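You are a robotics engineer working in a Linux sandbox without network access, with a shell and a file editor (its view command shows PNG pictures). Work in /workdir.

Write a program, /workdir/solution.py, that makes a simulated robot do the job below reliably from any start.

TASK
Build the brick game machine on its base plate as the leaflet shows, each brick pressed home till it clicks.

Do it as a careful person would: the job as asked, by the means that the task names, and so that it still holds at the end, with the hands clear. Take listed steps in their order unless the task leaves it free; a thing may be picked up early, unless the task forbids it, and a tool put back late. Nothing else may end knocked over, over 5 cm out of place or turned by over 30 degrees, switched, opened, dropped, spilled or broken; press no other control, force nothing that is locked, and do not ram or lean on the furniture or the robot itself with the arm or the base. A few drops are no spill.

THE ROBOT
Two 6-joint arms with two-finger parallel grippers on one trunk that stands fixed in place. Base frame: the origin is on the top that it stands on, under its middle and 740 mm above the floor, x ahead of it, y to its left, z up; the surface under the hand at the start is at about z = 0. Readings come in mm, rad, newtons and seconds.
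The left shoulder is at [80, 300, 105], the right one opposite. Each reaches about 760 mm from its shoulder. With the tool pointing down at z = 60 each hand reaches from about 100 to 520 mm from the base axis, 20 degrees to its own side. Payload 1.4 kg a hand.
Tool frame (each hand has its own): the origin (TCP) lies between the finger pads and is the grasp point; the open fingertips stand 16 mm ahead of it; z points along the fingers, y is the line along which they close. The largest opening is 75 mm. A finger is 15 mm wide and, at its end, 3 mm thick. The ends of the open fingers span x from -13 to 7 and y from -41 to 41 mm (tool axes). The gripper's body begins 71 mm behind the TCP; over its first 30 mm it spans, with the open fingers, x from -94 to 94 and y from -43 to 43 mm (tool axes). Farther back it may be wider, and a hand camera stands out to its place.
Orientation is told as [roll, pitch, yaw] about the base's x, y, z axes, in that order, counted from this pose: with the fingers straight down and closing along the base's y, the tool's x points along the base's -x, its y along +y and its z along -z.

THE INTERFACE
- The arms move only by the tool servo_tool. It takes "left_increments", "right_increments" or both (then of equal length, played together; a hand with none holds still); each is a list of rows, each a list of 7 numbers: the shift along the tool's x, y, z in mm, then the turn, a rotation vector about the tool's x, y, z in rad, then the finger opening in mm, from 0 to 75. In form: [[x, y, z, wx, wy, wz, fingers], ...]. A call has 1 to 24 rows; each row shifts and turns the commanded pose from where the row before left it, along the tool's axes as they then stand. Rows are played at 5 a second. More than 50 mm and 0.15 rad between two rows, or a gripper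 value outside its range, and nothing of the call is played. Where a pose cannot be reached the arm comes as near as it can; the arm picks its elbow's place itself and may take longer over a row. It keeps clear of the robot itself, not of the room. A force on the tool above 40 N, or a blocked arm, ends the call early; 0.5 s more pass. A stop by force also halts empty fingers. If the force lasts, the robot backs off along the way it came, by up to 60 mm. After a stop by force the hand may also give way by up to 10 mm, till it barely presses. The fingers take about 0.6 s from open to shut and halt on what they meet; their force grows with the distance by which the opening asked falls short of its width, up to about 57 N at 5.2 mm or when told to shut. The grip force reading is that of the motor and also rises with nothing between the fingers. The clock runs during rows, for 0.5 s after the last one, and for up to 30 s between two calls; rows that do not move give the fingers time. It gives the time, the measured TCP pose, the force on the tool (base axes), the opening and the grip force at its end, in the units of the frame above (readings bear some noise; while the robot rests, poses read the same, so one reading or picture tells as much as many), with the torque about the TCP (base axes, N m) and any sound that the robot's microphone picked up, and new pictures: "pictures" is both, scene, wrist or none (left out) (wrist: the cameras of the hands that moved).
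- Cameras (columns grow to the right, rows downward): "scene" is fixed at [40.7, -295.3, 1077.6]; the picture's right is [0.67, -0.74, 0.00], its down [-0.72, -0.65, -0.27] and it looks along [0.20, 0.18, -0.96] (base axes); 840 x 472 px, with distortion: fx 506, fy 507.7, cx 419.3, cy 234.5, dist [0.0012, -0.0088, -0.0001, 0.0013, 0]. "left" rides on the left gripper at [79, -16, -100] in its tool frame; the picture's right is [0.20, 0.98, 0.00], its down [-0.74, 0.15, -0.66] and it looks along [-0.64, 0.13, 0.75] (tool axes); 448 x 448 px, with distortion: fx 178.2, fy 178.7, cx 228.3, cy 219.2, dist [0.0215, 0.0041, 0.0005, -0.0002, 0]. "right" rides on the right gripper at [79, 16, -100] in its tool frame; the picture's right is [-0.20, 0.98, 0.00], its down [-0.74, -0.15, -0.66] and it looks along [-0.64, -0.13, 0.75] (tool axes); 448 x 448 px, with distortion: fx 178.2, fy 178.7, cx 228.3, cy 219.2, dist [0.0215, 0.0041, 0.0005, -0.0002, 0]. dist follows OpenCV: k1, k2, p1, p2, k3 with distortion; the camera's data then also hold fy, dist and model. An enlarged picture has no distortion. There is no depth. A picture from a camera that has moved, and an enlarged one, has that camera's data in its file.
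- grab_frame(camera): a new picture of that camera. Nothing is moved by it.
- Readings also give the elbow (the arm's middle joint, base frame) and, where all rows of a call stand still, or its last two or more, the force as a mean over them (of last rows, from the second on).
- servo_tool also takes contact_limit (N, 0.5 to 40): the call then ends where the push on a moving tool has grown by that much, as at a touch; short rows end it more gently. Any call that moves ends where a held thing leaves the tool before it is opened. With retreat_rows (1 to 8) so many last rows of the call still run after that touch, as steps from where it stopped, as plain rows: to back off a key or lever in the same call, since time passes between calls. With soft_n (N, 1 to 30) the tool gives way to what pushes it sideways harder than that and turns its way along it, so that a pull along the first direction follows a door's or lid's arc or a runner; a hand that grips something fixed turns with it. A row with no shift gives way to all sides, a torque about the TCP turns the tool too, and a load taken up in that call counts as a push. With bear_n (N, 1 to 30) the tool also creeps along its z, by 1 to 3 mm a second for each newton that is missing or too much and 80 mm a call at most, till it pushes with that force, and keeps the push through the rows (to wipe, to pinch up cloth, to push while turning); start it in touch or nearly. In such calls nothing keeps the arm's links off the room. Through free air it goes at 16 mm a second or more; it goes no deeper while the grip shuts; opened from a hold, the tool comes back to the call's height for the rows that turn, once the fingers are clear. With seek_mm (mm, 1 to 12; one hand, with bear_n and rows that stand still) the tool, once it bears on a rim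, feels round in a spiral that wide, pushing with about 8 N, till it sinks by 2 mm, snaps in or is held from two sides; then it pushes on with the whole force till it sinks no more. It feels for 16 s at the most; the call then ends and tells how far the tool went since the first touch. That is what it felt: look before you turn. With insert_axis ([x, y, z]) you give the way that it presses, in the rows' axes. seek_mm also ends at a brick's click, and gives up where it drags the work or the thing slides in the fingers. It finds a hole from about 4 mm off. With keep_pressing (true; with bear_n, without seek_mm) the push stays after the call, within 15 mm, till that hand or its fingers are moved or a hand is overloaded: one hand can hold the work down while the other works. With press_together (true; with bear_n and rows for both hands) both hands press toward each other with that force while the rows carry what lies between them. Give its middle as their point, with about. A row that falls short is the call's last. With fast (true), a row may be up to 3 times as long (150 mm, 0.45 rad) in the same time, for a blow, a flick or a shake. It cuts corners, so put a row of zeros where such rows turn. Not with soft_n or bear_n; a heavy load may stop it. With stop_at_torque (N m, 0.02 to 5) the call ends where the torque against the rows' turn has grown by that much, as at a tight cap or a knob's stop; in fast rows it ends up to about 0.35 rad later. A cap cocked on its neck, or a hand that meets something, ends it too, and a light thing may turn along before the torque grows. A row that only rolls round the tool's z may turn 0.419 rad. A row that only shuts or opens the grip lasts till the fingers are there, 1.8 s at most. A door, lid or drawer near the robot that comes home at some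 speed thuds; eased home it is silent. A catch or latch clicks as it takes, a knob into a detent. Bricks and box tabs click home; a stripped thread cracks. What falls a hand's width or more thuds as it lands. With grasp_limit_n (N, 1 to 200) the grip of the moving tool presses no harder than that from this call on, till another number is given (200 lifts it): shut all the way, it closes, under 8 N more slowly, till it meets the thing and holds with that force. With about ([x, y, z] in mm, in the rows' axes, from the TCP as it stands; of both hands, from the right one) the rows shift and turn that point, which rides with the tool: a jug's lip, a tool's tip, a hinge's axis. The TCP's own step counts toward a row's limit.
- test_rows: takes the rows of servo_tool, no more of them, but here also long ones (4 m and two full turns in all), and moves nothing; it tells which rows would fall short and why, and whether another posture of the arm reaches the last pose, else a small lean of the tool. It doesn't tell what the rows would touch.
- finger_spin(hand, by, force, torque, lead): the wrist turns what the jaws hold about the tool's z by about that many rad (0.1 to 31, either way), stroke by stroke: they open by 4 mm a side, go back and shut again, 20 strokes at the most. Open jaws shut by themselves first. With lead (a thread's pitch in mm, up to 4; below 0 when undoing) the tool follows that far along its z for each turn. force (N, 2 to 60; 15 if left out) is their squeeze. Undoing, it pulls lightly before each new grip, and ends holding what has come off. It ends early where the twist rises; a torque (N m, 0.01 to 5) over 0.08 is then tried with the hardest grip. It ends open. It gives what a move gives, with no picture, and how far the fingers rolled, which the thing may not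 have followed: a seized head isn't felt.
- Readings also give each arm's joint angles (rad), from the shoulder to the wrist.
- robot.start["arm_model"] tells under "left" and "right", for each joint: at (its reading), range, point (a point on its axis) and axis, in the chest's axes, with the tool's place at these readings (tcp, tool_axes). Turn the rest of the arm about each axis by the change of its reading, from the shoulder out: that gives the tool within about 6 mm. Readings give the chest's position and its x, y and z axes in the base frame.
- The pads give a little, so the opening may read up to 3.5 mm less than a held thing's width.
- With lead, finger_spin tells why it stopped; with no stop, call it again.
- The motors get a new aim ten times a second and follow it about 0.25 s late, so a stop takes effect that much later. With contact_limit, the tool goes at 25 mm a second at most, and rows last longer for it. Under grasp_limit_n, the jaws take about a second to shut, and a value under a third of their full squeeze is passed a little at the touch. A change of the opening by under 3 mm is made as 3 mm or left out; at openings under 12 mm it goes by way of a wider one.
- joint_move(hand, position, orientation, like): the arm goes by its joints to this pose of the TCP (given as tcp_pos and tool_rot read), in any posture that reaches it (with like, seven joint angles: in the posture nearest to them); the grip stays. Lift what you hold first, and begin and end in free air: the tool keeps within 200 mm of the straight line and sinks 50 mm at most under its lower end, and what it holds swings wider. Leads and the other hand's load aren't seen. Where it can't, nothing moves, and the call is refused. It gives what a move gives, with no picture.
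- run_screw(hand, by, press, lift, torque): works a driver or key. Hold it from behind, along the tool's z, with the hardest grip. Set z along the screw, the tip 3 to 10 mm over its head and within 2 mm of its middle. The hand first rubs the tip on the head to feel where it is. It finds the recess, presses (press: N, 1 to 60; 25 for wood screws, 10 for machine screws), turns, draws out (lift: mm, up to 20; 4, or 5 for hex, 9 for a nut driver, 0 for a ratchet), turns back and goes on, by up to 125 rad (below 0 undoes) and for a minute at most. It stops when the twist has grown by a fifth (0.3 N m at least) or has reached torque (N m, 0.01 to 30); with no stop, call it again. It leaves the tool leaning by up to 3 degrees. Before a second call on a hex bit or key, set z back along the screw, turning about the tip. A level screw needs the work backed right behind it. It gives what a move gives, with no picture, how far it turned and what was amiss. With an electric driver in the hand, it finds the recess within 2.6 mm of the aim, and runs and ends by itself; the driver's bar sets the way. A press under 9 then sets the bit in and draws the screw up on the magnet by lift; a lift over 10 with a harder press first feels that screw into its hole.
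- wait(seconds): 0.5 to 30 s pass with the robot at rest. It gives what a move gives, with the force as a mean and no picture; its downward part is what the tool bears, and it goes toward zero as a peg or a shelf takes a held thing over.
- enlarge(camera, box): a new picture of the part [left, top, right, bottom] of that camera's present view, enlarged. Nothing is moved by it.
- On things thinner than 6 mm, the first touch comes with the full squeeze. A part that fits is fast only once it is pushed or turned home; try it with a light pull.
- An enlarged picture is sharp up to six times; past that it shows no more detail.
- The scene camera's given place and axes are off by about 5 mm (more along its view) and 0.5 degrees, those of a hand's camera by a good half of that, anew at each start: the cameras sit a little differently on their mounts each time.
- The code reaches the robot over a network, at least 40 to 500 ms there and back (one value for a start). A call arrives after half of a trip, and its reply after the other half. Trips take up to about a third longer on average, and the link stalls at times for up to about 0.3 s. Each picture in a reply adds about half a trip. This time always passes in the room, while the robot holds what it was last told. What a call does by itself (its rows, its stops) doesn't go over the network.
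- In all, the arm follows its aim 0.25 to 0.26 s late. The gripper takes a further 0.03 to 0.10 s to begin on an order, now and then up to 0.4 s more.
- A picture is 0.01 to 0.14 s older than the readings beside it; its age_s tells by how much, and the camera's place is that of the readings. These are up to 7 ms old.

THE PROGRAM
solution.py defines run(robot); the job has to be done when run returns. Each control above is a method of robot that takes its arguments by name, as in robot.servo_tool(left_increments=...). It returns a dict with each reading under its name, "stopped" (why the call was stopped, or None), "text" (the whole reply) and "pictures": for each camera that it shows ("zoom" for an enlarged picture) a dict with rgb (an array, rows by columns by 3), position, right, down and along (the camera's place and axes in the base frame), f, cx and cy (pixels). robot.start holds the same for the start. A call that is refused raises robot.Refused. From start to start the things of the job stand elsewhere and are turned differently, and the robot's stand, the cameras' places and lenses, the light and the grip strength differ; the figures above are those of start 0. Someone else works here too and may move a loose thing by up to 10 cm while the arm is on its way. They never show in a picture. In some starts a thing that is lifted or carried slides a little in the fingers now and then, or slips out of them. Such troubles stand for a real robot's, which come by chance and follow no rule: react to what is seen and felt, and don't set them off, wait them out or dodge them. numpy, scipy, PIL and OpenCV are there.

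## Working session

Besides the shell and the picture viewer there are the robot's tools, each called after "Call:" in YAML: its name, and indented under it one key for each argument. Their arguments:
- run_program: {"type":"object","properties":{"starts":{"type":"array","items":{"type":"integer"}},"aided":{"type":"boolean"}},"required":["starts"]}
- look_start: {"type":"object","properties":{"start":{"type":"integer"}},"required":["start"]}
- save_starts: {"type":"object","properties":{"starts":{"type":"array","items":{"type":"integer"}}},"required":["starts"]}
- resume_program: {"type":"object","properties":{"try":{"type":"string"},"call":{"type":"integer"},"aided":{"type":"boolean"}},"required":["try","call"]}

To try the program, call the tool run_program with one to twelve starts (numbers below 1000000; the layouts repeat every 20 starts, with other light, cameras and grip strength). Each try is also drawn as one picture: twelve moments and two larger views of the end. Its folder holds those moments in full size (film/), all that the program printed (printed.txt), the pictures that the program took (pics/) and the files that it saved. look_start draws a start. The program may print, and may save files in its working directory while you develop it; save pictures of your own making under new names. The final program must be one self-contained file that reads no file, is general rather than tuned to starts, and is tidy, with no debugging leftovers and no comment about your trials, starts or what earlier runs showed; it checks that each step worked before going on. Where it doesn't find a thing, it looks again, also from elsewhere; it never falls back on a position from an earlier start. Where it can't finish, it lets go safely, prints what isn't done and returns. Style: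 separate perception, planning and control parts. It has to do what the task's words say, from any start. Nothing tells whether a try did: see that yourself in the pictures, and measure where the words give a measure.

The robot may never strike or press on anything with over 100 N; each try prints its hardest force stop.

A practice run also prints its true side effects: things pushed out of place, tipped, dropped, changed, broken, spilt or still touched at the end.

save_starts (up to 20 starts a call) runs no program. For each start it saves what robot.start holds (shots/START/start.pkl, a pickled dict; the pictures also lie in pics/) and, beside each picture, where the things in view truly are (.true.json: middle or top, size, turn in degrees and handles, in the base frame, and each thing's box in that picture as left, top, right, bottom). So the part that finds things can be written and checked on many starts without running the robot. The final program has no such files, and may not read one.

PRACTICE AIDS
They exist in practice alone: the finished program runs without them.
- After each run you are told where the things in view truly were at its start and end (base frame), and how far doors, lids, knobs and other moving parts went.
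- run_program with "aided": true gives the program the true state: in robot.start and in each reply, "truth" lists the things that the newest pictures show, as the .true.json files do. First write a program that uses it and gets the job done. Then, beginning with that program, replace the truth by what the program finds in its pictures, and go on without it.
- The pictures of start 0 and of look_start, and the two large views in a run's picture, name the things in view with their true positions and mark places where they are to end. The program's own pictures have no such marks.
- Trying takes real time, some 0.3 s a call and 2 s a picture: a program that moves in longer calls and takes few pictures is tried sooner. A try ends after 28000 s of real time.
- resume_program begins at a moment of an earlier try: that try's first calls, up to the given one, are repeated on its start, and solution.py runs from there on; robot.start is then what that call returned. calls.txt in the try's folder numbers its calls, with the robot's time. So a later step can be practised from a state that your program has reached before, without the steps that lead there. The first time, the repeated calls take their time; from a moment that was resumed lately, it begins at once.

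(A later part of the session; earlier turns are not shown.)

```bash
cd /workdir && cat src/70_handling.py src/75_seating.py src/80_job.py
```

```text
# =============================================================================
# Control: taking a piece and setting it down
# =============================================================================

GOOD_FIT = 0.5


def confirm_piece(station, arm, piece):
    """Measures the piece from above. If it is not as planned for, the surroundings are looked at anew."""
    view = arm.look(piece.extremes, 28)
    found = [thing for thing in pieces_in(view, station.world.board, station.obstacles(), [piece.kind])
             if thing.score > 0.6 and norm(thing.centre - piece.centre) < 40]
    seen = min(found, key=lambda thing: norm(thing.centre - piece.centre), default=None)
    if seen and seen.kind is piece.kind:
        frame = nearest_equal(piece.kind, seen.frame, piece.frame)
        if norm(seen.centre - piece.centre) < 18 and norm(twist_between(piece.frame, frame)[3:]) < 0.2:
            piece.frame = frame
            return
    station.world.pieces.remove(piece)
    if seen:
        station.world.renew([seen])
    else:
        station.look_around(piece.centre, piece.kind)
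    raise Setback(f"the {piece.kind.name} does not lie as it was seen before")


def close_in(arm, piece, grasp):
    """Brings the open fingers around the piece."""
    tool = piece.frame @ grasp.tool
    upward = unit(Z - tool[2, 1] * tool[:3, 1])
    above = shift(upward * (piece.extremes[:, 2].max() - tip_corners(tool)[:, 2].min() + 3)) @ tool
    tips = shift(TIP * Z)
    arm.fingers = grasp.opening
    arm.slide(above)
    arm.align(tips, above @ tips, tolerances(1.5 if grasp.on_studs else 2.5, 4, 0.03, 0.03))
    if not grasp.on_studs:
        arm.slide(shift(2 * Z) @ tool)
    leeway = 1.0 if piece.kind.height == PLATE_HEIGHT else 2.0
    tolerance = tolerances(0.6, 1.5, 0.015, 0.015) if grasp.on_studs else tolerances(1.2, leeway, 0.015, 0.025)
    hover = 3.0 * grasp.on_studs
    for _ in range(4):
        seen = refit(arm.look(piece.extremes).picture(), piece, spread(2, 0.015, piece.shape.centre))
        if seen.score < GOOD_FIT - 0.1:
            raise Setback(f"the {piece.kind.name} was lost from sight")
        piece.frame = seen.frame
        if within_tolerance(arm.misalignment(tips, piece.frame @ grasp.tool @ tips, tolerance, hover)[0], 1.3):
            break
        arm.align(tips, piece.frame @ grasp.tool @ tips, tolerance, hover, 5)
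    if grasp.on_studs:
        arm.swing(TIP * Z, apply(piece.frame @ grasp.tool, TIP * Z)[2] - 1.2)


def check_hold(arm, picture, width):
    """Measures how the piece sits in the fingers."""
    if arm.opening < width - 3:
        raise Setback(f"the {arm.held.kind.name} is not in the fingers")
    piece, axes = Thing(arm.held.shape, arm.tool @ arm.held.frame), arm.held.frame[:3, :3].T
    pads = apply(inverse(arm.held.frame), (TIP - 3) * Z)
    seen = refit(picture, piece, spread([1, 0.5, 0.7], [0.01, 0.03, 0.02], pads, axes))
    if seen.score < max(arm.held.score - 0.08, GOOD_FIT):
        slid = refit(picture, piece, spread([4, 1, 4], [0.04, 0.2, 0.06], pads, axes))
        seen = max(seen, slid, key=lambda thing: thing.score)
    if seen.score < GOOD_FIT - 0.1:
        raise Setback(f"the {piece.kind.name} sits askew in the fingers")
    arm.held = Thing(seen.shape, inverse(arm.tool) @ seen.frame, seen.score)
    return seen


def pick_up(station, move):
    arm, piece, grasp = move.arm, move.piece, move.grasp
    above = arm.posture(shift(STANDOFF * Z) @ piece.frame @ grasp.tool)
    arm.fingers = FULL_OPENING if station.space(arm).clearance(above, FULL_OPENING) > 12 else grasp.opening
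    station.travel(arm, above)
    confirm_piece(station, arm, piece)
    close_in(arm, piece, grasp)
    arm.grip(0)
    if abs(arm.opening + 1 - grasp.width) > 2:
        raise Setback(f"the fingers closed to {arm.opening:.0f} mm on the {piece.kind.name}")
    in_hand = inverse(arm.tool) @ piece.frame
    closing = inverse(grasp.tool)[1, :3]
    squared = turn(np.cross(in_hand[:3, :3] @ closing, Y)) @ in_hand
    arm.held = Thing(piece.shape, shift(-Y * apply(squared, piece.kind.centre)[1]) @ squared, 0.8)
    arm.held_width = grasp.width
    station.world.pieces.remove(piece)
    arm.slide(shift(STANDOFF * Z) @ arm.tool)
    check_hold(arm, arm.look(apply(arm.tool, arm.held.extremes)).picture(), grasp.width)


def rise(arm, height):
    """Lifts the tool straight up, as far as the arm reaches."""
    for share in (1, 0.7, 0.45, 0.25):
        tool = shift(share * height * Z) @ arm.tool
        if arm.chain.slack(arm.calibration.solve(tool)) > 0.035:
            return arm.slide(tool)


def set_down(station, arm, spots):
    """Lays the held piece on the first of the spots that the arm can serve, and looks how it came to lie."""
    shape, opening = arm.held.shape, min(arm.opening + 12, FULL_OPENING)
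    tool = station.space(arm).release_pose(arm.held, opening, spots)
    if tool is None:
        raise Setback(f"there is no place to set the {shape.kind.name} down")
    station.travel(arm, arm.posture(shift(30 * Z) @ tool))
    arm.slide(shift(3 * Z) @ tool)
    arm.swing(arm.held.centre, apply(tool, arm.held.centre)[2] - 1.5)
    arm.relax()
    piece, arm.held = Thing(shape, arm.tool @ arm.held.frame), None
    station.world.pieces.append(piece)
    arm.grip(opening)
    rise(arm, STANDOFF)
    arm.grip(FULL_OPENING)
    found = pieces_in(arm.look(piece.extremes, 28), station.world.board, station.obstacles(), [shape.kind])
    found = [thing for thing in found if thing.score > 0.6 and thing.kind is shape.kind and thing.coincides(piece, 30)]
    station.world.pieces.remove(piece)
    station.world.renew(found)
    if not found:
        station.look_around(piece.centre, shape.kind)


# =============================================================================
# Control: pressing a piece home
# =============================================================================

class Seating:
    """Brings the held piece over its studs by sight, sets it on them and presses till it clicks."""

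    HOVER = 3.2
    TRIAL_OFFSETS = [(0, 0), (0.6, 0), (-0.6, 0), (0, 0.5), (0, -0.5), (1.1, 0), (-1.1, 0)]

    def __init__(self, station, arm, part, target, release):
        self.station, self.arm, self.part, self.target, self.release = station, arm, part, target, release
        self.model = station.world.model
        self.miss = None  # the twist from the seat to the piece, as last seen
        self.studs = apply(part.frame, engaged_studs(part))
        reach = part.kind.half[0]
        self.tolerance = tolerances(0.4, 2.2, 0.45 / max(reach, 25), 0.1 if part.kind.form == "round" else 0.3 / reach)

    @property
    def seat(self):
        return self.model.frame @ self.target

    def observe(self, reach=22.0, doubt=1.0):
        """Measures piece and model in one picture that shows so much around the seat."""
        arm, kind = self.arm, self.part.kind
        near_seat = apply(self.target, box([*-kind.half - reach, -reach], [*kind.half + reach, 0]))
        near_seat = np.clip(near_seat, self.model.shape.extremes.min(0), self.model.shape.extremes.max(0))
        picture = arm.look(np.r_[apply(arm.tool, arm.held.extremes), apply(self.model.frame, near_seat)], 4 * doubt).picture()
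        piece = check_hold(arm, picture, arm.held_width)
        seen = refit(picture, self.model, spread(doubt * 1.5, doubt * np.array([0.005, 0.005, 0.012]), self.target[:3, 3]), [piece])
        if seen.score < GOOD_FIT and doubt < 3:
            return self.observe(60, 3.5)
        if seen.score < GOOD_FIT:
            raise ModelMoved("the model is not where it was")
        self.model.frame, self.model.score = seen.frame, seen.score
        self.miss = twist_between(self.seat, piece.frame)

    def approach(self):
        """Comes down a little away from the pieces that stand beside the seat."""
        arm, aside = self.arm, 5.0 * away_from_neighbours(self.part, self.model.shape.parts)

        def waiting(height):
            return self.model.frame @ shift(aside + height * Z) @ self.target

        self.station.travel(arm, arm.posture(waiting(30) @ inverse(arm.held.frame)))
        self.observe(100, 3.5)
        if aside.any():
            arm.align(arm.held.frame, waiting(30), tolerances(2, 5, 0.03, 0.03))
        arm.slide(waiting(STUD_HEIGHT + self.HOVER + 1) @ inverse(arm.held.frame))

    def hover(self, offset):
        arm = self.arm
        for leniency in np.linspace(1, 1.6, 20):
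            self.observe()
            landing = shift(offset + STUD_HEIGHT * Z) @ self.seat
            error, effect = arm.misalignment(arm.held.frame, landing, self.tolerance, self.HOVER)
            if within_tolerance(error, leniency) or self.engaged():
                return
            arm.nudge(error, effect)
        raise Setback(f"the {self.part.kind.name} could not be brought over its studs")

    def engaged(self):
        return self.miss[2] < STUD_HEIGHT - 0.85 and norm(self.miss[:2]) < 1.2

    def home(self):
        return self.miss[2] < 1.4 and norm(self.miss[:2]) < 1.5

    def clicks(self, force, tilt=ORIGIN, watch=True):
        """Presses over the middle of the studs; tells whether that made the piece click home."""
        arm, heard = self.arm, len(self.arm.sounds)
        arm.press(apply(arm.held.frame @ inverse(self.target), self.studs.mean(0)), force, tilt)
        if watch or arm.sounds[heard:]:
            self.observe()
        return self.home() and "click" in arm.sounds[heard:]

    def push(self):
        """Presses harder step by step while the studs go in, then rocks the piece level; tells whether it clicked."""
        arm, usual, heard = self.arm, 5 + 2.4 * len(self.studs), len(self.arm.sounds)
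        for force in [5, *np.arange(usual % 5 + 7, HARDEST_PRESS, 5), HARDEST_PRESS]:
            was_home = self.home()
            if self.clicks(force, watch=force > usual - 6):
                return True
            if was_home or "pop" in arm.sounds[heard:] or force > usual + 12 * self.engaged() or norm(arm.force) > 33:
                break
        if not self.engaged():
            return False
        rocks = self.seat[:3, :2].T * (-np.sign(self.miss[3:5]) * [0.01, 0.006])[:, None]
        rocks = [rock * share for rock, span in zip(rocks[::-1], np.ptp(engaged_studs(self.part), axis=0)) if span > 1
                 for share in (1, -1, -1, 1)]
        return any(self.clicks(min(force, 27), rock) for rock in rocks)

    def run(self):
        """Leaves the piece on its studs with the hand above it; tells whether it clicked."""
        arm = self.arm
        self.approach()
        offsets = [(unit(arm.tool[:3, :2].T * [1, 1, 0]).T @ offset) for offset in self.TRIAL_OFFSETS]
        for _ in range(14):
            self.hover(offsets[0])
            arm.swing(arm.held.frame[:3, 3], self.seat[2, 3] + STUD_HEIGHT - 1.2)
            self.observe()
            if self.engaged() or norm((self.seat[:3, :3] @ self.miss[:3] - offsets[0])[:2]) < 0.65:
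                clicked = self.push()
                arm.relax()
                if self.home() or self.engaged():
                    arm.held = None
                    arm.grip(self.release)
                    rise(arm, 30)
                    return clicked
                offsets.append(offsets.pop(0))
            foot = arm.held.frame[:3, 3]
            arm.swing(foot, apply(arm.tool, foot)[2] + self.HOVER + 0.5)
        raise Setback(f"the {self.part.kind.name} does not go onto its studs")


def press_with_fingertips(station, part):
    """Presses on a part of the model over the studs that bear it; tells whether it clicked."""
    model, studs = station.world.model, engaged_studs(part)
    spots = [studs.mean(0)] + [studs[studs[:, 0] * way > 0].mean(0) for way in (-1, 1) if len(studs) > 2]
    for spot in spots:
        top = apply(part.frame, spot + (part.kind.height + STUD_HEIGHT) * Z)
        options = [(arm, station.space(arm).fingertip_pose(apply(model.frame, top), heading(model.frame @ part.frame)))
                   for arm in station.working_arm_first()]
        arm, tool = next(((arm, tool) for arm, tool in options if tool is not None), (None, None))
        if arm is None:
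            continue
        tool, tip = inverse(model.frame) @ tool, shift(apply(inverse(tool) @ model.frame, top))
        arm.fingers = 0
        station.travel(arm, arm.posture(model.frame @ shift(12 * Z) @ tool))
        arm.grip(30)
        seen = refit(arm.look(model.extremes).picture(), model, spread(4, [0.015, 0.015, 0.04], top))
        if seen.score < GOOD_FIT:
            raise ModelMoved("the model is not where it was")
        model.frame = seen.frame
        arm.grip(0)
        arm.align(tip, model.frame @ tool @ tip, tolerances(1.0, 2.5, 0.06, 0.06), 4.0)
        arm.swing(tip[:3, 3], apply(model.frame, top)[2] - 1.2)
        heard = len(arm.sounds)
        for force in np.arange(4, min(14 + 3.5 * len(studs), HARDEST_PRESS + 1), 5):
            if not arm.sounds[heard:] and norm(arm.force) < 34:
                arm.press(tip[:3, 3], force)
        arm.relax()
        rise(arm, 20)
        if "click" in arm.sounds[heard:]:
            return True
    return False


# =============================================================================
# The job
# =============================================================================

class Job:
    """Works through the leaflet, part by part."""

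    TRIES = 16

    def __init__(self, robot):
        self.station = Station(robot)
        self.arms, self.world = self.station.arms, self.station.world
        self.troubles = Setback, robot.Refused
        self.not_clicked = []

    @property
    def built(self):
        return len(self.world.model.shape.parts) if self.world.model else 1

    def persist(self, step, *arguments):
        """Repeats a step until it tells that it is done, tidying up after each setback."""
        for _ in range(self.TRIES):
            try:
                if step(*arguments):
                    return
            except self.troubles as trouble:
                print(f"Setback: {trouble}")
                self.recover(isinstance(trouble, ModelMoved))
        raise Setback("too many tries have failed")

    def recover(self, model_moved=False):
        """Gets the hands empty and into free air."""
        for _ in range(3):
            try:
                for arm in self.station.working_arm_first():
                    self.free_hand(arm)
                if model_moved:
                    self.station.find_model()
                return
            except self.troubles as trouble:
                print(f"Setback: {trouble}")

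    def free_hand(self, arm):
        if arm.held and arm.opening > 5:
            arm.relax()
            rise(arm, 30)
            set_down(self.station, arm, spots_as_held(self.arms, self.world, arm))
            return
        lost, arm.held = arm.held, None
        if self.station.space(arm).clearance(arm.q, arm.opening) < 12:
            arm.relax()
            arm.grip(min(arm.opening + 5, FULL_OPENING))
            rise(arm, 30)
        if lost:
            self.station.look_around(np.r_[apply(arm.tool, lost.centre)[:2], BOARD_HEIGHT], lost.kind)

    def prepare(self):
        self.station.survey()
        self.world.model.frame = best_heading(self.arms, self.world)
        return True

    def advance(self, part, handicaps):
        """Moves a piece on its way to this place of the model; tells whether it is there."""
        move = Planner(self.arms, self.world, part, handicaps).next_move()
        if move is None:
            self.station.search_table(part.kind)
            return False
        arm = move.arm
        handicaps[arm, move.grasp.facing] += 1
        pick_up(self.station, move)
        if move.spot is not None:
            set_down(self.station, arm, [move.spot, *spots_as_held(self.arms, self.world, arm)])
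            return False
        _, target = Planner(self.arms, self.world, part, handicaps).seat(arm, inverse(arm.held.frame), move.grasp.release, True)
        if target is None:
            raise Setback(f"the {part.kind.name} cannot be seated as it is held")
        if not Seating(self.station, arm, part, target, move.grasp.release).run():
            self.not_clicked.append(part)
        self.world.model.shape = model_shape(self.built + 1)
        return True

    def press_home(self, part):
        if press_with_fingertips(self.station, part):
            self.not_clicked.remove(part)
        return True

    def build(self):
        self.persist(self.prepare)
        for part in LEAFLET[1:]:
            self.persist(self.advance, part, collections.Counter())
            if part in self.not_clicked:
                self.persist(self.press_home, part)
            print(f"Step {part.step}: the {part.kind.name} is on")

    def finish(self):
        self.recover()
        for arm in self.arms:
            self.station.park(arm)

    def report(self):
        for part in self.not_clicked:
            print(f"Not done: no click was heard from the {part.kind.name} of step {part.step}")
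        for part in LEAFLET[self.built:]:
            print(f"Not done: the {part.kind.name} of step {part.step} is not built in")


def run(robot):
    job = Job(robot)
    for stage in (job.build, job.finish):
        try:
            stage()
        except job.troubles as trouble:
            print(f"Giving up: {trouble}")
    job.report()
```

```bash
cd /workdir && cat tmp/xlib.py tmp/x.py mk.sh tmp/sm.py tmp/lg.sh tmp/show.py tmp/sub.py; ls runs | tail -12; df -h . | tail -1
```

```text
import pickle,time,traceback,builtins
np.set_printoptions(precision=2,suppress=True,linewidth=220)
LOGF=open('dev.txt','w');REC=dict(pulses=[],views=[],fits=[]);NOW=dict(t=0,call=0,pic=0)
def log(*a): builtins.print(f"[{NOW['t']:.0f} c{NOW['call']} v{len(REC['views'])-1}]",*a,file=LOGF,flush=True)
def print(*a):
    log('PRINT',*a)
    if not str(a[0]).startswith(('Step','Not done: the')): builtins.print(f"{NOW['t']:.0f}",*a)
class Spy:
    def __init__(s,r): s.r=r;s.start=r.start;s.Refused=r.Refused
    def __getattr__(s,n):
        def f(**k):
            if NOW['t']>LIMIT: raise KeyboardInterrupt
            x=getattr(s.r,n)(**k);NOW['call']+=1;NOW['t']=x.get('t',NOW['t'])
            if x.get('heard'): log('HEARD',x['heard'])
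            if x.get('stopped'): log('STOPPED',x['stopped'],[l for l in x['text'].split('\n') if not l.startswith(('left','right','chest','t:'))])
            return x
        return f
def wrapm(owner,name):
    def deco(w):
        old=getattr(owner,name) if owner else globals()[name]
        def f(*a,**k): return w(old,*a,**k)
        setattr(owner,name,f) if owner else globals().__setitem__(name,f)
    return deco
DEG=np.array([1,1,1,57.3,57.3,57.3])
def desc(t): return f"{t.kind.name} {t.centre.round()} y{np.degrees(heading(t.frame)):.0f} t{np.degrees(np.arccos(np.clip(t.frame[2,2],-1,1))):.0f} s{t.score:.2f}"
@wrapm(Arm,'take')
def _(o,a,area):
    v=o(a,area);d=dict(v.data);d['rgb']=cv2.imencode('.jpg',d['rgb'],[cv2.IMWRITE_JPEG_QUALITY,97,cv2.IMWRITE_JPEG_SAMPLING_FACTOR,cv2.IMWRITE_JPEG_SAMPLING_FACTOR_444])[1]
    w=JOB[0].world
    REC['views'].append(dict(data=d,hand=a.hand,q=v.q,camera=v.camera,mount=a.calibration.mount,opening=v.opening,board=w.board and w.board.low,model=w.model and (w.model.frame.copy(),len(w.model.shape.parts))));return v
@wrapm(Arm,'nudge')
def _(o,a,e,J):
    q=a.q.copy();K=(a.bands.copy(),a.stiction.copy());aims=[];p=a.play
    a.play=lambda A,*r:(aims.append(np.array(A)),p(A,*r))
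    try:o(a,e,J)
    finally:del a.play
    REC['pulses'].append((a.hand,q,aims[0]-q,a.q-q,K,e))
@wrapm(None,'refit')
def _(o,p,t,c,f=()):
    r=o(p,t,c,f);REC['fits'].append((len(REC['views'])-1,t.kind.name,len(t.shape.parts),t.frame.copy(),c,r.frame.copy(),r.score,[x.extremes for x in f]));return r
@wrapm(None,'pieces_in')
def _(o,v,*a):
    r=o(v,*a)
    if JOB[0].world.pieces:log('  found',[desc(t) for t in r if t.score>.4])
    return r
@wrapm(None,'mount_from_fingertips')
def _(o,v):
    r=o(v);log('mount',round(r[1],2));return r
@wrapm(Job,'prepare')
def _(o,j):
    r=o(j);log('board',j.world.board.low,'offsets',[a.calibration.offsets*1e3 for a in j.arms])
    for t in j.world.things:log('  ',desc(t))
    return r
@wrapm(None,'pick_up')
def _(o,s,m):
    log(f'PICK #{len(s.world.model.shape.parts)}',desc(m.piece),m.arm.hand,f'cost {m.cost:.1f} facing {m.grasp.facing} pitch {m.grasp.pitch:.2f} studs {m.grasp.on_studs}',None if m.spot is None else m.spot[:3,3].round());snap()
    o(s,m);log('  held',m.arm.opening,f'{m.arm.held.score:.2f}',twist_between(inverse(m.grasp.tool),m.arm.held.frame)*DEG)
@wrapm(None,'close_in')
def _(o,a,p,g):
    n=len(REC['pulses']);o(a,p,g);log('  grasp err',twist_between(p.frame@g.tool,a.tool)*DEG,'pulses',len(REC['pulses'])-n,f"s{REC['fits'][-1][6]:.2f}")
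@wrapm(Seating,'observe')
def _(o,s,*a):
    o(s,*a);log('    ',[f.name for f in traceback.extract_stack() if f.name not in ('_','f','clicks')][-1][:5],'miss',s.miss*DEG,f'{s.arm.held.score:.2f} {s.model.score:.2f}','F',s.arm.force,'W',s.seat[:3,3].round(1),(s.model.frame[2,:2]*57).round(1))
@wrapm(Seating,'run')
def _(o,s):
    r=o(s);log('SEATED',s.part.kind.name,'click',r);return r
@wrapm(None,'press_with_fingertips')
def _(o,s,p):
    r=o(s,p);log('FINGERTIP',p.kind.name,r);return r
for _n in ('look_around','search_table','find_model'):
    @wrapm(Station,_n)
    def _(o,*a,_n=_n):
        log(_n);return o(*a)
JOB=[];SNAPS={}
@wrapm(Job,'__init__')
def _(o,j,r): o(j,r);JOB.append(j)
def snap():
    j=JOB[0];w=j.world
    SNAPS[NOW['call']]=pickle.loads(pickle.dumps(dict(arms=[dict(aim=a.aim,push=a.push,bands=a.bands,stiction=a.stiction,fingers=a.fingers,given_mount=a.given_mount,mount=a.calibration.mount,offsets=a.calibration.offsets,q=a.q) for a in j.arms],board=w.board.low,model=(w.model.frame,j.built),pieces=[(p.kind.name,p.frame) for p in w.pieces])))
def restore(j,S):
    for a,d in zip(j.arms,S['arms']):
        d=dict(d);a.calibration.mount=d.pop('mount');a.calibration.offsets=d.pop('offsets');a.__dict__.update(d)
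    w=j.world;w.board=Board(S['board'],S['board']+BOARD_SIZE);w.model=Thing(model_shape(S['model'][1]),S['model'][0]);K={k.name:k for k in KIT}
    w.pieces=[Thing(piece_shape(K[n]),f,.8) for n,f in S['pieces']]
@wrapm(None,'run')
def _(o,robot):
    try: o(Spy(robot))
    except KeyboardInterrupt: print('LIMIT')
    except Exception: print(traceback.format_exc()[-900:])
    finally:
        builtins.print('built',JOB[0].built,'t',round(NOW['t']),'cpu',round(time.process_time()));REC['snaps']=SNAPS;REC['start']=robot.start;pickle.dump(REC,open('rec.pkl','wb'))
LIMIT=700
cat src/[0-8]*.py tmp/xlib.py tmp/x.py > solution.py
import sys,glob,re
# compact story of each try: P=pick(>relay) h=hover looks, t=touch, p=press look, C=click, X=pop, F=fingertip
for f in sorted(sum((glob.glob(f'/workdir/runs/{a}*/dev.txt') for a in sys.argv[1:]),[])):
    o=f.split('/')[-2][:3]+'_'+f.split('start')[-1][:-8]+':'
    for l in open(f):
        t=l.split()[0][1:]
        if 'PICK' in l: o+=' '+re.search(r'#\d+',l)[0]+('L' if ' left ' in l else 'R')+('' if l.strip().endswith('None') else '>')
        elif 'HEARD' in l: o+=l.split('HEARD ')[1].strip().replace('click','C').replace('pop','X').replace(', ','')
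        elif 'hover miss' in l:o+='h'
        elif ' run miss' in l or 'touch miss' in l:o+='t'
        elif 'push miss' in l:o+='p'
        elif 'rock miss' in l:o+='r'
        elif 'FINGERTIP' in l:o+='F' if 'True' in l else 'f!'
        elif 'PRINT' in l and 'Step' not in l and 'is not built' not in l:o+='{'+t+' '+l.split('PRINT ')[1].strip().replace('Setback: ','').replace('the ','')[-44:]+'}'
        elif l.strip().endswith(('look_around','search_table','find_model')):o+='('+l.split()[-1][:4]+')'
    print(re.sub(r'(?<=[LRtpr])h+(?=[t{ XC]|$)',lambda m:str(len(m[0])),o),'T',t)
# lg.sh RUN_START PART : log lines of that part
f=$(ls -d runs/${1%_*}*_start${1#*_} | tail -1)/dev.txt
awk -v p="#$2 " '/PICK/{on=index($0,p)>0} on' $f | sed -e 's/  */ /g' -e 's/\[ /[/g' -e 's/ miss//' | cut -c1-${3:-150}
exec(open('/workdir/tmp/dev.py').read())
KN={k.name:k for k in KIT}
def rec(r): return pickle.load(open(glob.glob(f'/workdir/runs/*{r}/rec.pkl')[-1] if '_' in r else sorted(glob.glob(f'/workdir/runs/*_start{r}/rec.pkl'))[-1],'rb'))
def picture(v):
    d=dict(v['data']);d['rgb']=cv2.imdecode(d['rgb'],1)
    return Picture(d,v['camera'],[s.moved(inverse(v['mount'])) for s in finger_solids(v['opening'])])
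def shape_of(f): return piece_shape(KN[f[1]]) if f[1] in KN else model_shape(f[2])
if __name__=='__main__':
    ims=[];k=1.5 if len(sys.argv)<4 else 1
    for a in sys.argv[1:]:
        r,i=a.split(':');R=rec(r);raw=i.endswith('r');i=int(i.rstrip('r'));p=picture(R['views'][i]);I=inverse(p.frame)
        F={f[1]:f for f in R['fits'] if f[0]==i and not raw}
        ims.append(draw(p,[(shape_of(f).outline,I@f[5],p.screens+[Solid(x).moved(I) for x in f[7]],(0,255,0) if f[1] in KN else (0,0,255)) for f in F.values()],k))
    sheet(ims,min(3,len(ims)))
def sub(f,*ps):
    s=open(f).read()
    for a,b in zip(ps[::2],ps[1::2]):
        if isinstance(a,tuple):
            i=s.index(a[0]);j=s.index(a[1],i) if a[1] else len(s);s=s[:i]+b+s[j:]
        else:
            assert a in s,a;s=s.replace(a,b)
    open(f,'w').write(s)
024_start37
024_start38
025_start102
025_start103
025_start105
025_start108
025_start109
025_start118
026_start102
026_start103
026_start108
026_start109
/dev/vda        252G  3.1G   79G   4% /
```

```bash
cd /workdir && python3 tmp/sm.py 025 026; sh tmp/lg.sh 026_108 2 130; sh tmp/lg.sh 026_109 5 130; cat tmp/dev.py; cat tmp/truth.py
```

```text
025_102: #1R3tppCp1tpppp1tppp1tpppp1tppp1tppp1tppp1tppp1tppp1tppp1tpppp1tppp1tppp1tppp{480 purple 2x4 brick does not go onto its studs}X(look){525 LIMIT} T 525
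025_103: #1L(look){223 2x4 brick does not lie as it was seen before} #1L8tpppp1tpppp1tpppp1tpppp1tppp1tpppp1tpppp1tpppp1tpppp1tpppp1tpppp1tppp1tpppp1tppp{464 purple 2x4 brick does not go onto its studs} #1R1tp{522 LIMIT} T 522
025_105: #1L5tpppp1tppp1tpppp1tppppChtppp1tpppp1tpppp1tpppp1tpppp1tpppp1tpppp1tppp1tppp1tpppp{425 purple 2x4 brick does not go onto its studs}X #1L1t{472 model is not where it was}(find){524 LIMIT} T 524
025_108: #1R6tpppp1tpppp1tpppp1tppppChtpppp1tpppp1tpppp1tpppp1tXpCF #2R3tpppp1tpppp1tpppp1tpppp1tpppp1tpppp1{521 LIMIT} T 521
025_109: #1L10t16{522 LIMIT} T 522
025_118: #1L5tpppp1tpppp1tCp #2L25{332 x4 brick could not be brought over its studs} #2L2tpppp1tpppp1tpppp1tpppp1tpppp1tpppp1tpppp1tpppp1tpppp1tpppp1tp{521 LIMIT} T 521
026_102: #1R5tppC #2R3tppCf! #3L2tCp #4R3t4t2t1tpp5t5t1t1t1t5tpp3tCp #5R3t2tpCpX #6R4{702 LIMIT} T 702
026_103: #1L5tppC #2L7tppC #3L14tppC #4L6t2tppCCht14t11{495 model is not where it was}X(look)(find)(sear)(look){706 LIMIT} T 706
026_108: #1R4tppC #2R4tppf! #3L7tCp #4R5tppCF #5R5tpCp #6R2tpCp #7L1tCp #8L{701 LIMIT} T 701
026_109: #1L4tCp #2L6tppCf! #3R3tppC #4L6tpCp #5R8tpp4tpCpX #6R{700 LIMIT} T 700
[269 c147 v57] PICK #2 purple 2x4 brick [389. 49. 21.] y3 t1 s0.96 right cost 2.8 facing 1 pitch -0.30 studs False None
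[272 c149 v58] found ['purple 2x4 brick [389. 48. 19.] y3 t1 s0.94']
[284 c160 v60] grasp err [-0.14 -0.04 -1.41 -0.11 0.21 -0.39] pulses 5 s0.77
[289 c164 v61] held 62.5 0.72 [-0.38 0.41 -1.36 0.18 -0.03 -0.44]
[295 c166 v62] appro [0.82 1.54 24.95 -0.12 -0.49 0.67] 0.61 0.83 F [5.5 4.5 1.2] W [330.1 -147.7 15.4] [0.4 -0.1]
[299 c170 v63] hover [0.94 5.46 7.18 -0.02 -0.02 -0.03] 0.58 0.82 F [-0.4 0.4 2.9] W [329.5 -146.6 15.1] [0.4 -0.3]
[301 c172 v64] hover [0.7 0.07 5.34 -0.27 -0.28 -0.03] 0.57 0.80 F [-0.2 0.4 -0.1] W [330.3 -147.2 15.4] [0.3 -0.3]
[302 c174 v65] hover [0.01 0.63 7.96 0.11 0.17 -0.02] 0.59 0.80 F [-1.2 -0.4 -0.7] W [330.6 -148. 15.3] [0.5 -0.1]
[304 c176 v66] hover [-1.04 0.13 8.16 -0.13 0.43 0.08] 0.59 0.79 F [-0.8 -2. -0.8] W [330.7 -148. 15.1] [0.4 -0.1]
[306 c178 v67] run [-0.09 0.02 3.53 -0.39 -0.32 0.18] 0.58 0.80 F [-3.9 -2.3 1.5] W [330.2 -148. 15.1] [0.5 -0.1]
[312 c183 v68] push [-0.01 -0.05 0.81 -0.78 -0.97 0.06] 0.58 0.80 F [-6.5 -2.9 19.7] W [328.4 -149.3 11.3] [1.2 -0.5]
[314 c185 v69] push [-0.02 -0.09 0.82 -0.78 -0.97 0.12] 0.59 0.80 F [-5.4 -5.2 24.8] W [327.7 -149.2 9.9] [1.4 -0.6]
[316 c187 v70] <gene [0. 0.04 0.52 -0.63 -0.72 0.07] 0.57 0.79 F [0.3 1.5 24.9] W [327.2 -149.8 11.6] [1. -0.5]
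[318 c189 v71] <gene [-0.01 -0.13 0.63 -0.66 -0.67 0.09] 0.57 0.81 F [-5.6 -3.8 22.6] W [327.4 -149.3 10.4] [1.7 -0.5]
[320 c191 v72] <gene [-0.01 -0.06 0.61 -0.58 -0.72 0.04] 0.56 0.79 F [-5.6 -3.8 23.3] W [327.7 -149. 10.6] [2.1 -0.5]
[321 c193 v73] <gene [0.01 0.05 0.56 -0.27 -0.95 0.03] 0.57 0.80 F [-0.5 0.5 23.9] W [327.6 -149.5 11.6] [1. -0.5]
[323 c195 v74] <gene [-0.03 -0.18 0.14 -0.27 -0.19 0.02] 0.58 0.80 F [1.5 1.5 23.6] W [327. -148.9 12. ] [1.2 -0.4]
[325 c197 v75] <gene [0.02 -0.14 0.08 -0.31 -0.27 -0.04] 0.58 0.80 F [-6.5 -2.4 21.7] W [327.3 -149.5 10.3] [1.6 -0.8]
[327 c199 v76] <gene [-0.02 -0.05 0.09 -0.19 -0.21 0.03] 0.59 0.79 F [-8. -3. 22.3] W [327.7 -149.1 10.2] [1.8 -0.8]
[329 c201 v77] <gene [-0.03 -0.27 0.21 -0.31 -0.23 -0.04] 0.58 0.81 F [-0.2 -0.7 24.6] W [327. -148.5 11.3] [1.1 -0.4]
[335 c205 v77] SEATED purple 2x4 brick click False
[406 c259 v80] FINGERTIP purple 2x4 brick False
[406 c259 v80] PRINT Step 2: the purple 2x4 brick is on
[608 c349 v105] PICK #5 purple 1x2 brick [237. -346. 23.] y39 t1 s0.90 right cost 5.3 facing 3 pitch -0.15 studs True None
[615 c352 v106] found ['purple 1x2 brick [235. -345. 21.] y39 t1 s1.00']
[628 c362 v108] grasp err [1.09 -0.36 0.83 0.26 0.09 -0.54] pulses 5 s0.72
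[633 c366 v109] held 24.1 0.74 [0.26 -0.56 0.4 0.85 -0.05 -0.51]
[638 c368 v110] appro [8.18 -5.59 24.9 0.88 0.28 -1.03] 0.81 0.79 F [-6.7 -7.2 -4.9] W [364.6 3.3 35.2] [-0.1 -0.9]
[645 c374 v111] hover [6.75 -5.96 5.51 -0.61 -0.12 -0.32] 0.63 0.78 F [7.6 8.7 2.7] W [363.6 1.6 35.6] [0.2 -0.8]
[648 c376 v112] hover [-0.02 -0. 9.91 -0.51 -0.07 -0.41] 0.57 0.82 F [0.4 -0.2 0.5] W [362.4 2.9 34.9] [0.2 -0.6]
[650 c378 v113] hover [0.16 -1. 9.76 -0.65 0.16 -0.73] 0.54 0.80 F [-0.4 -1.5 -0.5] W [362.5 2.9 35.3] [0.1 -0.6]
[652 c380 v114] hover [-0.27 -1.49 9.16 -0.1 0.82 -2.71] 0.50 0.80 F [-2.3 -2.5 -2.3] W [363.1 2.4 35.3] [0.1 -0.6]
[654 c382 v115] hover [-0.4 -0.27 8.23 1.38 0.07 0.35] 0.53 0.81 F [-0.1 0.5 -0.3] W [362. 2.6 35.6] [0.1 -0.8]
[656 c384 v116] hover [-0.12 -1.43 8.45 -1.01 -0.9 -1.76] 0.53 0.80 F [1.2 1.6 1.6] W [358.9 0.2 34.8] [0.1 -0.7]
[659 c386 v117] hover [1.1 -1.32 8.23 -1.04 -0.5 -0.06] 0.52 0.80 F [1.6 2.3 0.3] W [361.4 -1. 34.8] [-0.1 -0.7]
[661 c388 v118] hover [0.34 -0.91 8.24 -0.54 -0.26 0.27] 0.55 0.80 F [-0.5 -1.5 -1.6] W [361.2 -1. 34.9] [-0. -0.9]
[667 c392 v119] run [0.34 -0.29 4.12 -1.04 -0.35 1.25] 0.59 0.80 F [-5.5 -4.2 0.8] W [360.8 -0.5 34.8] [-0.1 -0.9]
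[669 c394 v120] push [0.54 0.14 4.39 -0.69 -0.92 1.65] 0.56 0.81 F [-6. -6.9 3.6] W [360.5 -0.6 34.2] [0. -0.9]
[671 c396 v121] push [0.83 0.77 4.56 0.02 -2.09 2.61] 0.58 0.81 F [-5. -6.1 9.6] W [359.5 0. 33.5] [0.1 -1. ]
[678 c401 v122] hover [0.65 0.22 10.05 -0.02 -1.86 2.98] 0.54 0.81 F [3.7 3.6 -1.1] W [360.9 -0.1 36. ] [-0.2 -0.9]
[680 c403 v123] hover [3.18 -2.66 9.51 -1.92 0.18 -0.71] 0.57 0.77 F [0.5 1.4 -0.2] W [360.6 -1.6 35.3] [0.1 -0.7]
[683 c405 v124] hover [-0.08 -1.51 9.6 -1.35 0.27 0.41] 0.58 0.79 F [-2.6 -3.5 -2.2] W [360.1 0.8 35.3] [-0.2 -0.8]
[685 c407 v125] hover [0.41 0.43 7.52 -0.6 -0.3 0.3 ] 0.60 0.79 F [1. 0.5 0.5] W [359.5 -0.2 35.6] [-0.1 -0.9]
[689 c410 v126] run [0.44 0.8 4.71 0.09 -0.42 0.33] 0.58 0.79 F [-3. -4. 0.3] W [359.5 -0.9 34.8] [-0.1 -0.9]
[691 c412 v127] push [0.43 0.93 3.68 0.4 -0.2 0.08] 0.57 0.78 F [-4.1 -3.4 2.5] W [359.1 -1.3 34.5] [-0. -0.9]
[694 c413 v127] HEARD click
[694 c414 v128] push [0.33 0.45 0.47 0.21 0.08 0.11] 0.57 0.78 F [-2.4 -2.5 10.2] W [358.8 -1.3 33.8] [0.1 -0.9]
[697 c416 v128] HEARD pop
[700 c418 v128] SEATED purple 1x2 brick click True
[700 c418 v128] PRINT Step 4: the purple 1x2 brick is on
import os;os.environ["OMP_NUM_THREADS"]=os.environ["OPENBLAS_NUM_THREADS"]="1"
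import glob,sys,pickle,time
for _f in sorted(glob.glob('/workdir/src/[0-8]*.py')): exec(compile(open(_f).read(),_f,'exec'))
np.set_printoptions(precision=2,suppress=True,linewidth=200)
def draw(pic,items,k=2,im=None):
    if im is None: im=cv2.resize(pic.rgb[...,::-1],None,fx=k,fy=k,interpolation=cv2.INTER_CUBIC)
    for o,T,scr,c in items:
        for u in pic.project(apply(T,o.points[o.visible(T,scr)])):
            cv2.circle(im,tuple(int(x) for x in np.clip(((u+.5)*k-.5)*16,-1e5,1e5)),10,c,-1,cv2.LINE_AA,4)
    return im
def sheet(ims,cols,path='/workdir/tmp/a.png'):
    ims=list(ims)
    while len(ims)%cols: ims.append(ims[0]*0)
    cv2.imwrite(path,np.vstack([np.hstack(ims[i:i+cols]) for i in range(0,len(ims),cols)]))
import json,glob,numpy as np
def truth(s):
    seen={}
    for f in glob.glob(f'/workdir/shots/{s%20}/pics/*.true.json'):
        d=json.load(open(f)); d=d if isinstance(d,list) else d['things']
        for t in d: seen[(t['name'],tuple(t['centre']))]=t
    return list(seen.values())
SHORT={'purple two-by-four brick':'P24','purple one-by-two brick':'P12','purple one-by-four brick':'P14','grey base plate':'BASE','black two-by-two brick':'K22','teal two-by-four sloped brick':'SLO','black two-by-four building plate':'KPL','teal two-by-four brick':'T24','red round brick':'RED','white one-by-two building plate':'WHI','yellow two-by-four brick':'Y24','purple two-by-four building plate':'PPL','beige project board':'BRD'}
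if __name__=='__main__':
    for s in range(20):
        print(s,' '.join(f"{SHORT[t['name']]}({t['centre'][0]:.0f},{t['centre'][1]:.0f}{',t%d'%t['tilt'] if t['tilt'] else ''})" for t in truth(s)))
```

```bash
cd /workdir && ls runs/026_start109; sh tmp/lg.sh 026_102 5 130 | tail -32; sh tmp/lg.sh 026_108 5 130 | tail -20
```

```text
calls.txt
dev.txt
film
film.png
pics
printed.txt
rec.pkl
solution.py
[595 c403 v137] PICK #5 purple 1x2 brick [309. -429. 20.] y29 t1 s0.93 right cost 5.2 facing 3 pitch -0.30 studs True None
[598 c405 v138] found ['purple 1x2 brick [310. -427. 20.] y30 t1 s0.94']
[619 c423 v142] grasp err [0.91 0.21 1.57 0.37 0.71 -0.16] pulses 11 s0.76
[623 c427 v143] held 24.2 0.73 [0.49 -0.43 2.93 -1.23 -0.32 0.37]
[629 c429 v144] appro [4.32 0.76 24.44 1.56 0.03 -1. ] 0.69 0.74 F [-3.9 -3.4 -3.4] W [326. -87.8 34.2] [-0.6 -0.8]
[636 c435 v145] hover [6.85 -7.64 8.09 0.6 -0.37 0.33] 0.61 0.69 F [1.1 1.4 2.4] W [327.3 -91.3 34.4] [-0.4 -0.8]
[638 c437 v146] hover [-0.06 0.23 7.28 0.07 -0.61 0.1 ] 0.45 0.69 F [-0.9 0.2 0.5] W [327.9 -89.4 34.5] [-0.6 -0.8]
[640 c439 v147] hover [-0.05 -0.62 5.9 0.16 0.46 0.49] 0.52 0.67 F [0.6 -0.1 -0.3] W [328.8 -90.8 34.3] [-0.4 -0.7]
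[642 c441 v148] run [0.82 0.51 3.51 -0.57 -1.67 2.33] 0.48 0.68 F [-3.9 -3.4 -0.8] W [328.5 -91.1 34.6] [-0.4 -0.7]
[648 c447 v149] hover [-0.45 -2.01 8.26 -0.23 2.25 -1.36] 0.49 0.66 F [1.2 1.6 -1.5] W [329.5 -92. 34.5] [-0.4 -0.7]
[650 c449 v150] hover [-0.5 -0.82 8.95 -0.62 0.85 0.71] 0.50 0.68 F [-2. -0.2 -0.4] W [333.7 -91.2 34.1] [-0.5 -0.6]
[654 c452 v151] run [0.34 -0.28 3.79 -0.61 -0.92 0.05] 0.47 0.67 F [-3.8 -1.7 0.1] W [333.9 -92.3 33.8] [-0.5 -0.6]
[656 c454 v152] push [0.61 -1.27 4.85 -5.45 -1.16 1.76] 0.50 0.68 F [-3.7 -1.7 4.6] W [333.9 -92.4 33.7] [-0.5 -0.7]
[658 c455 v152] HEARD click
[658 c456 v153] push [0.41 0.31 0.23 0.56 -1.33 0.59] 0.51 0.68 F [-4.3 -1. 9.9] W [333.6 -93. 33.6] [-0.3 -0.6]
[664 c460 v153] HEARD pop
[664 c460 v153] SEATED purple 1x2 brick click True
[664 c460 v153] PRINT Step 4: the purple 1x2 brick is on
[540 c370 v115] PICK #5 purple 1x2 brick [247. -284. 21.] y101 t1 s0.89 right cost 5.4 facing 3 pitch -0.15 studs True None
[543 c372 v116] found ['purple 1x2 brick [247. -284. 21.] y101 t0 s0.95']
[560 c388 v120] grasp err [0.9 0.25 0.63 -0.19 -0.03 -0.18] pulses 9 s0.70
[564 c392 v121] held 24.1 0.69 [0.27 -0.76 0.66 -0.16 0.41 0.15]
[568 c394 v122] appro [2.86 -6.88 29.46 -1.33 0.15 -1.03] 0.72 0.70 F [-4.8 -4.8 -3.2] W [316.7 -107.2 34.1] [-0.1 -0.7]
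[573 c399 v123] hover [6.37 -6.6 7.9 0.2 -0.01 0.34] 0.69 0.72 F [0.3 0. 3.2] W [317.2 -109.7 34.5] [0.3 -0.7]
[575 c401 v124] hover [1.48 -2.62 5.86 -0.15 0.15 -0.06] 0.55 0.72 F [2. 0.4 0.8] W [316.5 -108.6 34.4] [0.2 -0.7]
[576 c403 v125] hover [0.51 -0.07 6.16 0.53 -0.11 0.44] 0.53 0.73 F [-2.8 -1.9 -2.1] W [317.8 -108.4 34.5] [0. -0.7]
[578 c405 v126] hover [0.08 0.58 7.35 1.41 0.35 0.65] 0.56 0.77 F [-2.2 -2.7 -1.4] W [316.6 -109.1 34.2] [0.3 -0.7]
[580 c407 v127] hover [-0.06 -0.02 6.45 -0.73 0.72 0.47] 0.56 0.74 F [-0.7 -1.5 -0.6] W [317.1 -108.6 34.6] [0.1 -0.7]
[582 c409 v128] run [-0.06 -0.49 3.26 -1.07 0.1 0.27] 0.60 0.74 F [-2.9 -2.6 0. ] W [316.6 -108.9 34.4] [0.2 -0.7]
[584 c411 v129] push [-0.14 -1.22 2.31 -2.08 0.44 0.1 ] 0.53 0.72 F [-3.8 -3.1 2.6] W [316.2 -108.8 34. ] [0.2 -0.8]
[586 c412 v129] HEARD click
[586 c413 v130] push [-0.16 -0.16 -0.36 0.09 0.47 0.02] 0.61 0.74 F [-4. -1.8 10.6] W [315.8 -108.7 33.9] [0.3 -0.7]
[592 c417 v130] SEATED purple 1x2 brick click True
[592 c417 v130] PRINT Step 4: the purple 1x2 brick is on
```

```bash
cd /workdir && sh tmp/lg.sh 026_103 4 130 | sed -n 10,24p; sh tmp/lg.sh 026_102 2 130 | tail -9;  sh tmp/lg.sh 026_109 2 130 | tail -9; sh tmp/lg.sh 026_108 4 130 | tail -9; sed -n 410,419p runs/026_start109/calls.txt | cut -c1-200
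```

```text
[412 c302 v113] hover [0.61 -0.13 8.18 -0.86 0.09 -0.53] 0.72 0.66 F [0.6 -4. 0.9] W [340.6 -1.2 35. ] [0. -0.3]
[413 c304 v114] hover [0.54 -0.48 8.06 -1.27 -0.34 -1.22] 0.73 0.66 F [-0.2 -3.8 1.3] W [341.5 -0.5 35.2] [-0.1 -0.2]
[417 c308 v115] run [0.05 1.6 4.49 -0.22 1.26 0.95] 0.68 0.69 F [-2.5 2.2 2.6] W [342.2 -0.3 34.3] [-0.2 -0.2]
[420 c311 v116] hover [1.19 1. 7.76 -0.67 1.1 0.46] 0.72 0.66 F [0.4 -3.9 -2.2] W [343.3 0.2 34.9] [-0.1 -0.3]
[422 c313 v117] hover [-0.06 -0.87 8.68 -0.48 0.37 -0.36] 0.74 0.65 F [-0.2 -1.4 -0.5] W [342.7 -0.4 34.1] [-0. -0.4]
[426 c317 v118] run [-0.1 0.23 3.63 0.3 0.78 0.74] 0.71 0.71 F [-2.5 3.9 2.3] W [342.1 -0.3 34. ] [0. -0.4]
[429 c320 v119] push [-0.05 0.38 0.43 0.61 0.99 1.16] 0.77 0.72 F [-3.3 3.6 12.9] W [340.5 -0.1 32.1] [-0.1 -0.9]
[430 c322 v120] push [-0.15 0.41 0.45 0.6 1.06 1.32] 0.74 0.73 F [-3.8 4. 16.4] W [339.2 1. 30.6] [-0.5 -1.2]
[432 c323 v120] HEARD click
[432 c324 v121] <gene [-1.85 -0.08 0.49 0.29 0.84 1.29] 0.76 0.73 F [0.6 -3. 17.5] W [339.4 0.6 31.4] [-0.3 -1.1]
[434 c326 v122] <gene [-1.89 -0.09 0.52 0.31 0.8 1.08] 0.79 0.73 F [-4.1 4.2 13.3] W [339.1 1.1 31. ] [-0.5 -1.2]
[435 c328 v123] <gene [-2.26 -0.28 0.66 0.3 1.06 0.85] 0.74 0.73 F [-5.7 4.8 12.8] W [339.1 1.1 31. ] [-0.5 -1.3]
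[437 c329 v123] HEARD click
[437 c330 v124] <gene [-1.99 -0.26 0.54 0. 0.74 0.68] 0.75 0.73 F [0.9 -4.2 16.5] W [339.1 0.5 31.5] [-0.4 -1.1]
[438 c332 v125] <gene [-1.3 -0.26 0.37 -0.7 0.32 -0.66] 0.73 0.73 F [0.7 -6.4 16.3] W [339.6 0.7 31.7] [-0.2 -1.1]
[313 c173 v69] <gene [0.01 0.03 0.51 0.76 -0.01 -0.01] 0.57 0.73 F [1.3 2. 26.3] W [356.9 -113.2 11.9] [0.2 -1.1]
[315 c175 v70] <gene [-0. -0.01 0.34 0.48 -0.1 0.01] 0.59 0.73 F [2.7 2.4 24.5] W [356.9 -112.9 12.1] [0.4 -0.8]
[317 c177 v71] <gene [-0.03 -0.12 0.22 0.55 0.05 -0.06] 0.60 0.74 F [-4.9 -4. 22.9] W [357.6 -113.2 9.9] [0.4 -1.2]
[319 c179 v72] <gene [-0.01 0.02 0.3 0.63 0. -0.01] 0.62 0.74 F [-5.9 -3.6 24.1] W [358.2 -113.2 10. ] [0.4 -1.3]
[321 c181 v73] <gene [0.03 -0.07 0.26 0.41 -0.1 0.15] 0.62 0.74 F [1.8 1.5 25.3] W [357.2 -112.9 12. ] [0.4 -0.9]
[323 c182 v73] HEARD click
[327 c185 v73] SEATED purple 2x4 brick click False
[397 c235 v76] FINGERTIP purple 2x4 brick False
[397 c235 v76] PRINT Step 2: the purple 2x4 brick is on
[362 c185 v70] <gene [-0.02 0. 0.48 -1.4 0.12 0.04] 0.68 0.79 F [-4.8 5.9 22.6] W [367.9 -39.2 12.3] [0.8 -0.8]
[365 c187 v71] <gene [0.05 -0.01 0.38 -0.67 0.01 -0.07] 0.67 0.79 F [3. -2.3 25.1] W [366.4 -38.5 11.4] [0.8 -1.1]
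[367 c189 v72] <gene [0.05 0.04 0.32 -0.8 -0.09 -0.07] 0.68 0.79 F [-5.1 5.8 24. ] W [367.1 -39.9 12.2] [0.6 -0.9]
[370 c191 v73] <gene [-0.02 0.07 0.26 -0.82 0.04 0.03] 0.69 0.79 F [-5. 7.3 24.3] W [367.1 -40.1 12.1] [0.6 -0.8]
[372 c193 v74] <gene [0.05 0.04 0.19 -0.28 -0.01 -0.05] 0.69 0.79 F [2.6 -1.7 24.8] W [366.2 -39.3 11.8] [0.7 -1.1]
[374 c194 v74] HEARD click
[380 c197 v74] SEATED purple 2x4 brick click False
[478 c256 v77] FINGERTIP purple 2x4 brick False
[478 c256 v77] PRINT Step 2: the purple 2x4 brick is on
[511 c347 v110] <gene [-0.05 0.03 0.53 -1.64 0.08 -0.6 ] 0.62 0.67 F [1.3 1.6 14.8] W [302. -127.6 33.8] [0.4 -0.5]
[513 c349 v111] <gene [0.18 -0.05 0.27 -1.05 -0.38 -0.73] 0.65 0.67 F [3.8 1.9 14.2] W [302.1 -127.8 34. ] [0.4 -0.7]
[515 c351 v112] <gene [-0.17 0.02 0.58 -1.78 0.19 -0.68] 0.58 0.67 F [-2.9 -4.3 14.4] W [301.3 -127.6 33.3] [0.6 -0.6]
[517 c353 v113] <gene [-0.07 0.05 0.75 -2.59 0.4 -0.76] 0.62 0.66 F [-3.9 -5.1 14.5] W [301.6 -127.3 33.5] [0.5 -0.5]
[518 c355 v114] <gene [-0.15 0.07 0.61 -1.71 0.41 -0.71] 0.60 0.68 F [3. 2.2 15. ] W [302. -127.5 33.8] [0.4 -0.7]
[524 c359 v114] SEATED black 2x2 brick click False
[536 c367 v115] HEARD click
[540 c370 v115] FINGERTIP black 2x2 brick True
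[540 c370 v115] PRINT Step 3: the black 2x2 brick is on
410 689.3 s enlarge
411 691.3 s servo_tool
412 691.8 s enlarge
413 693.7 s servo_tool
414 694.1 s enlarge
415 695.9 s servo_tool
416 697.2 s servo_tool
417 698.4 s servo_tool
418 700.1 s servo_tool
```

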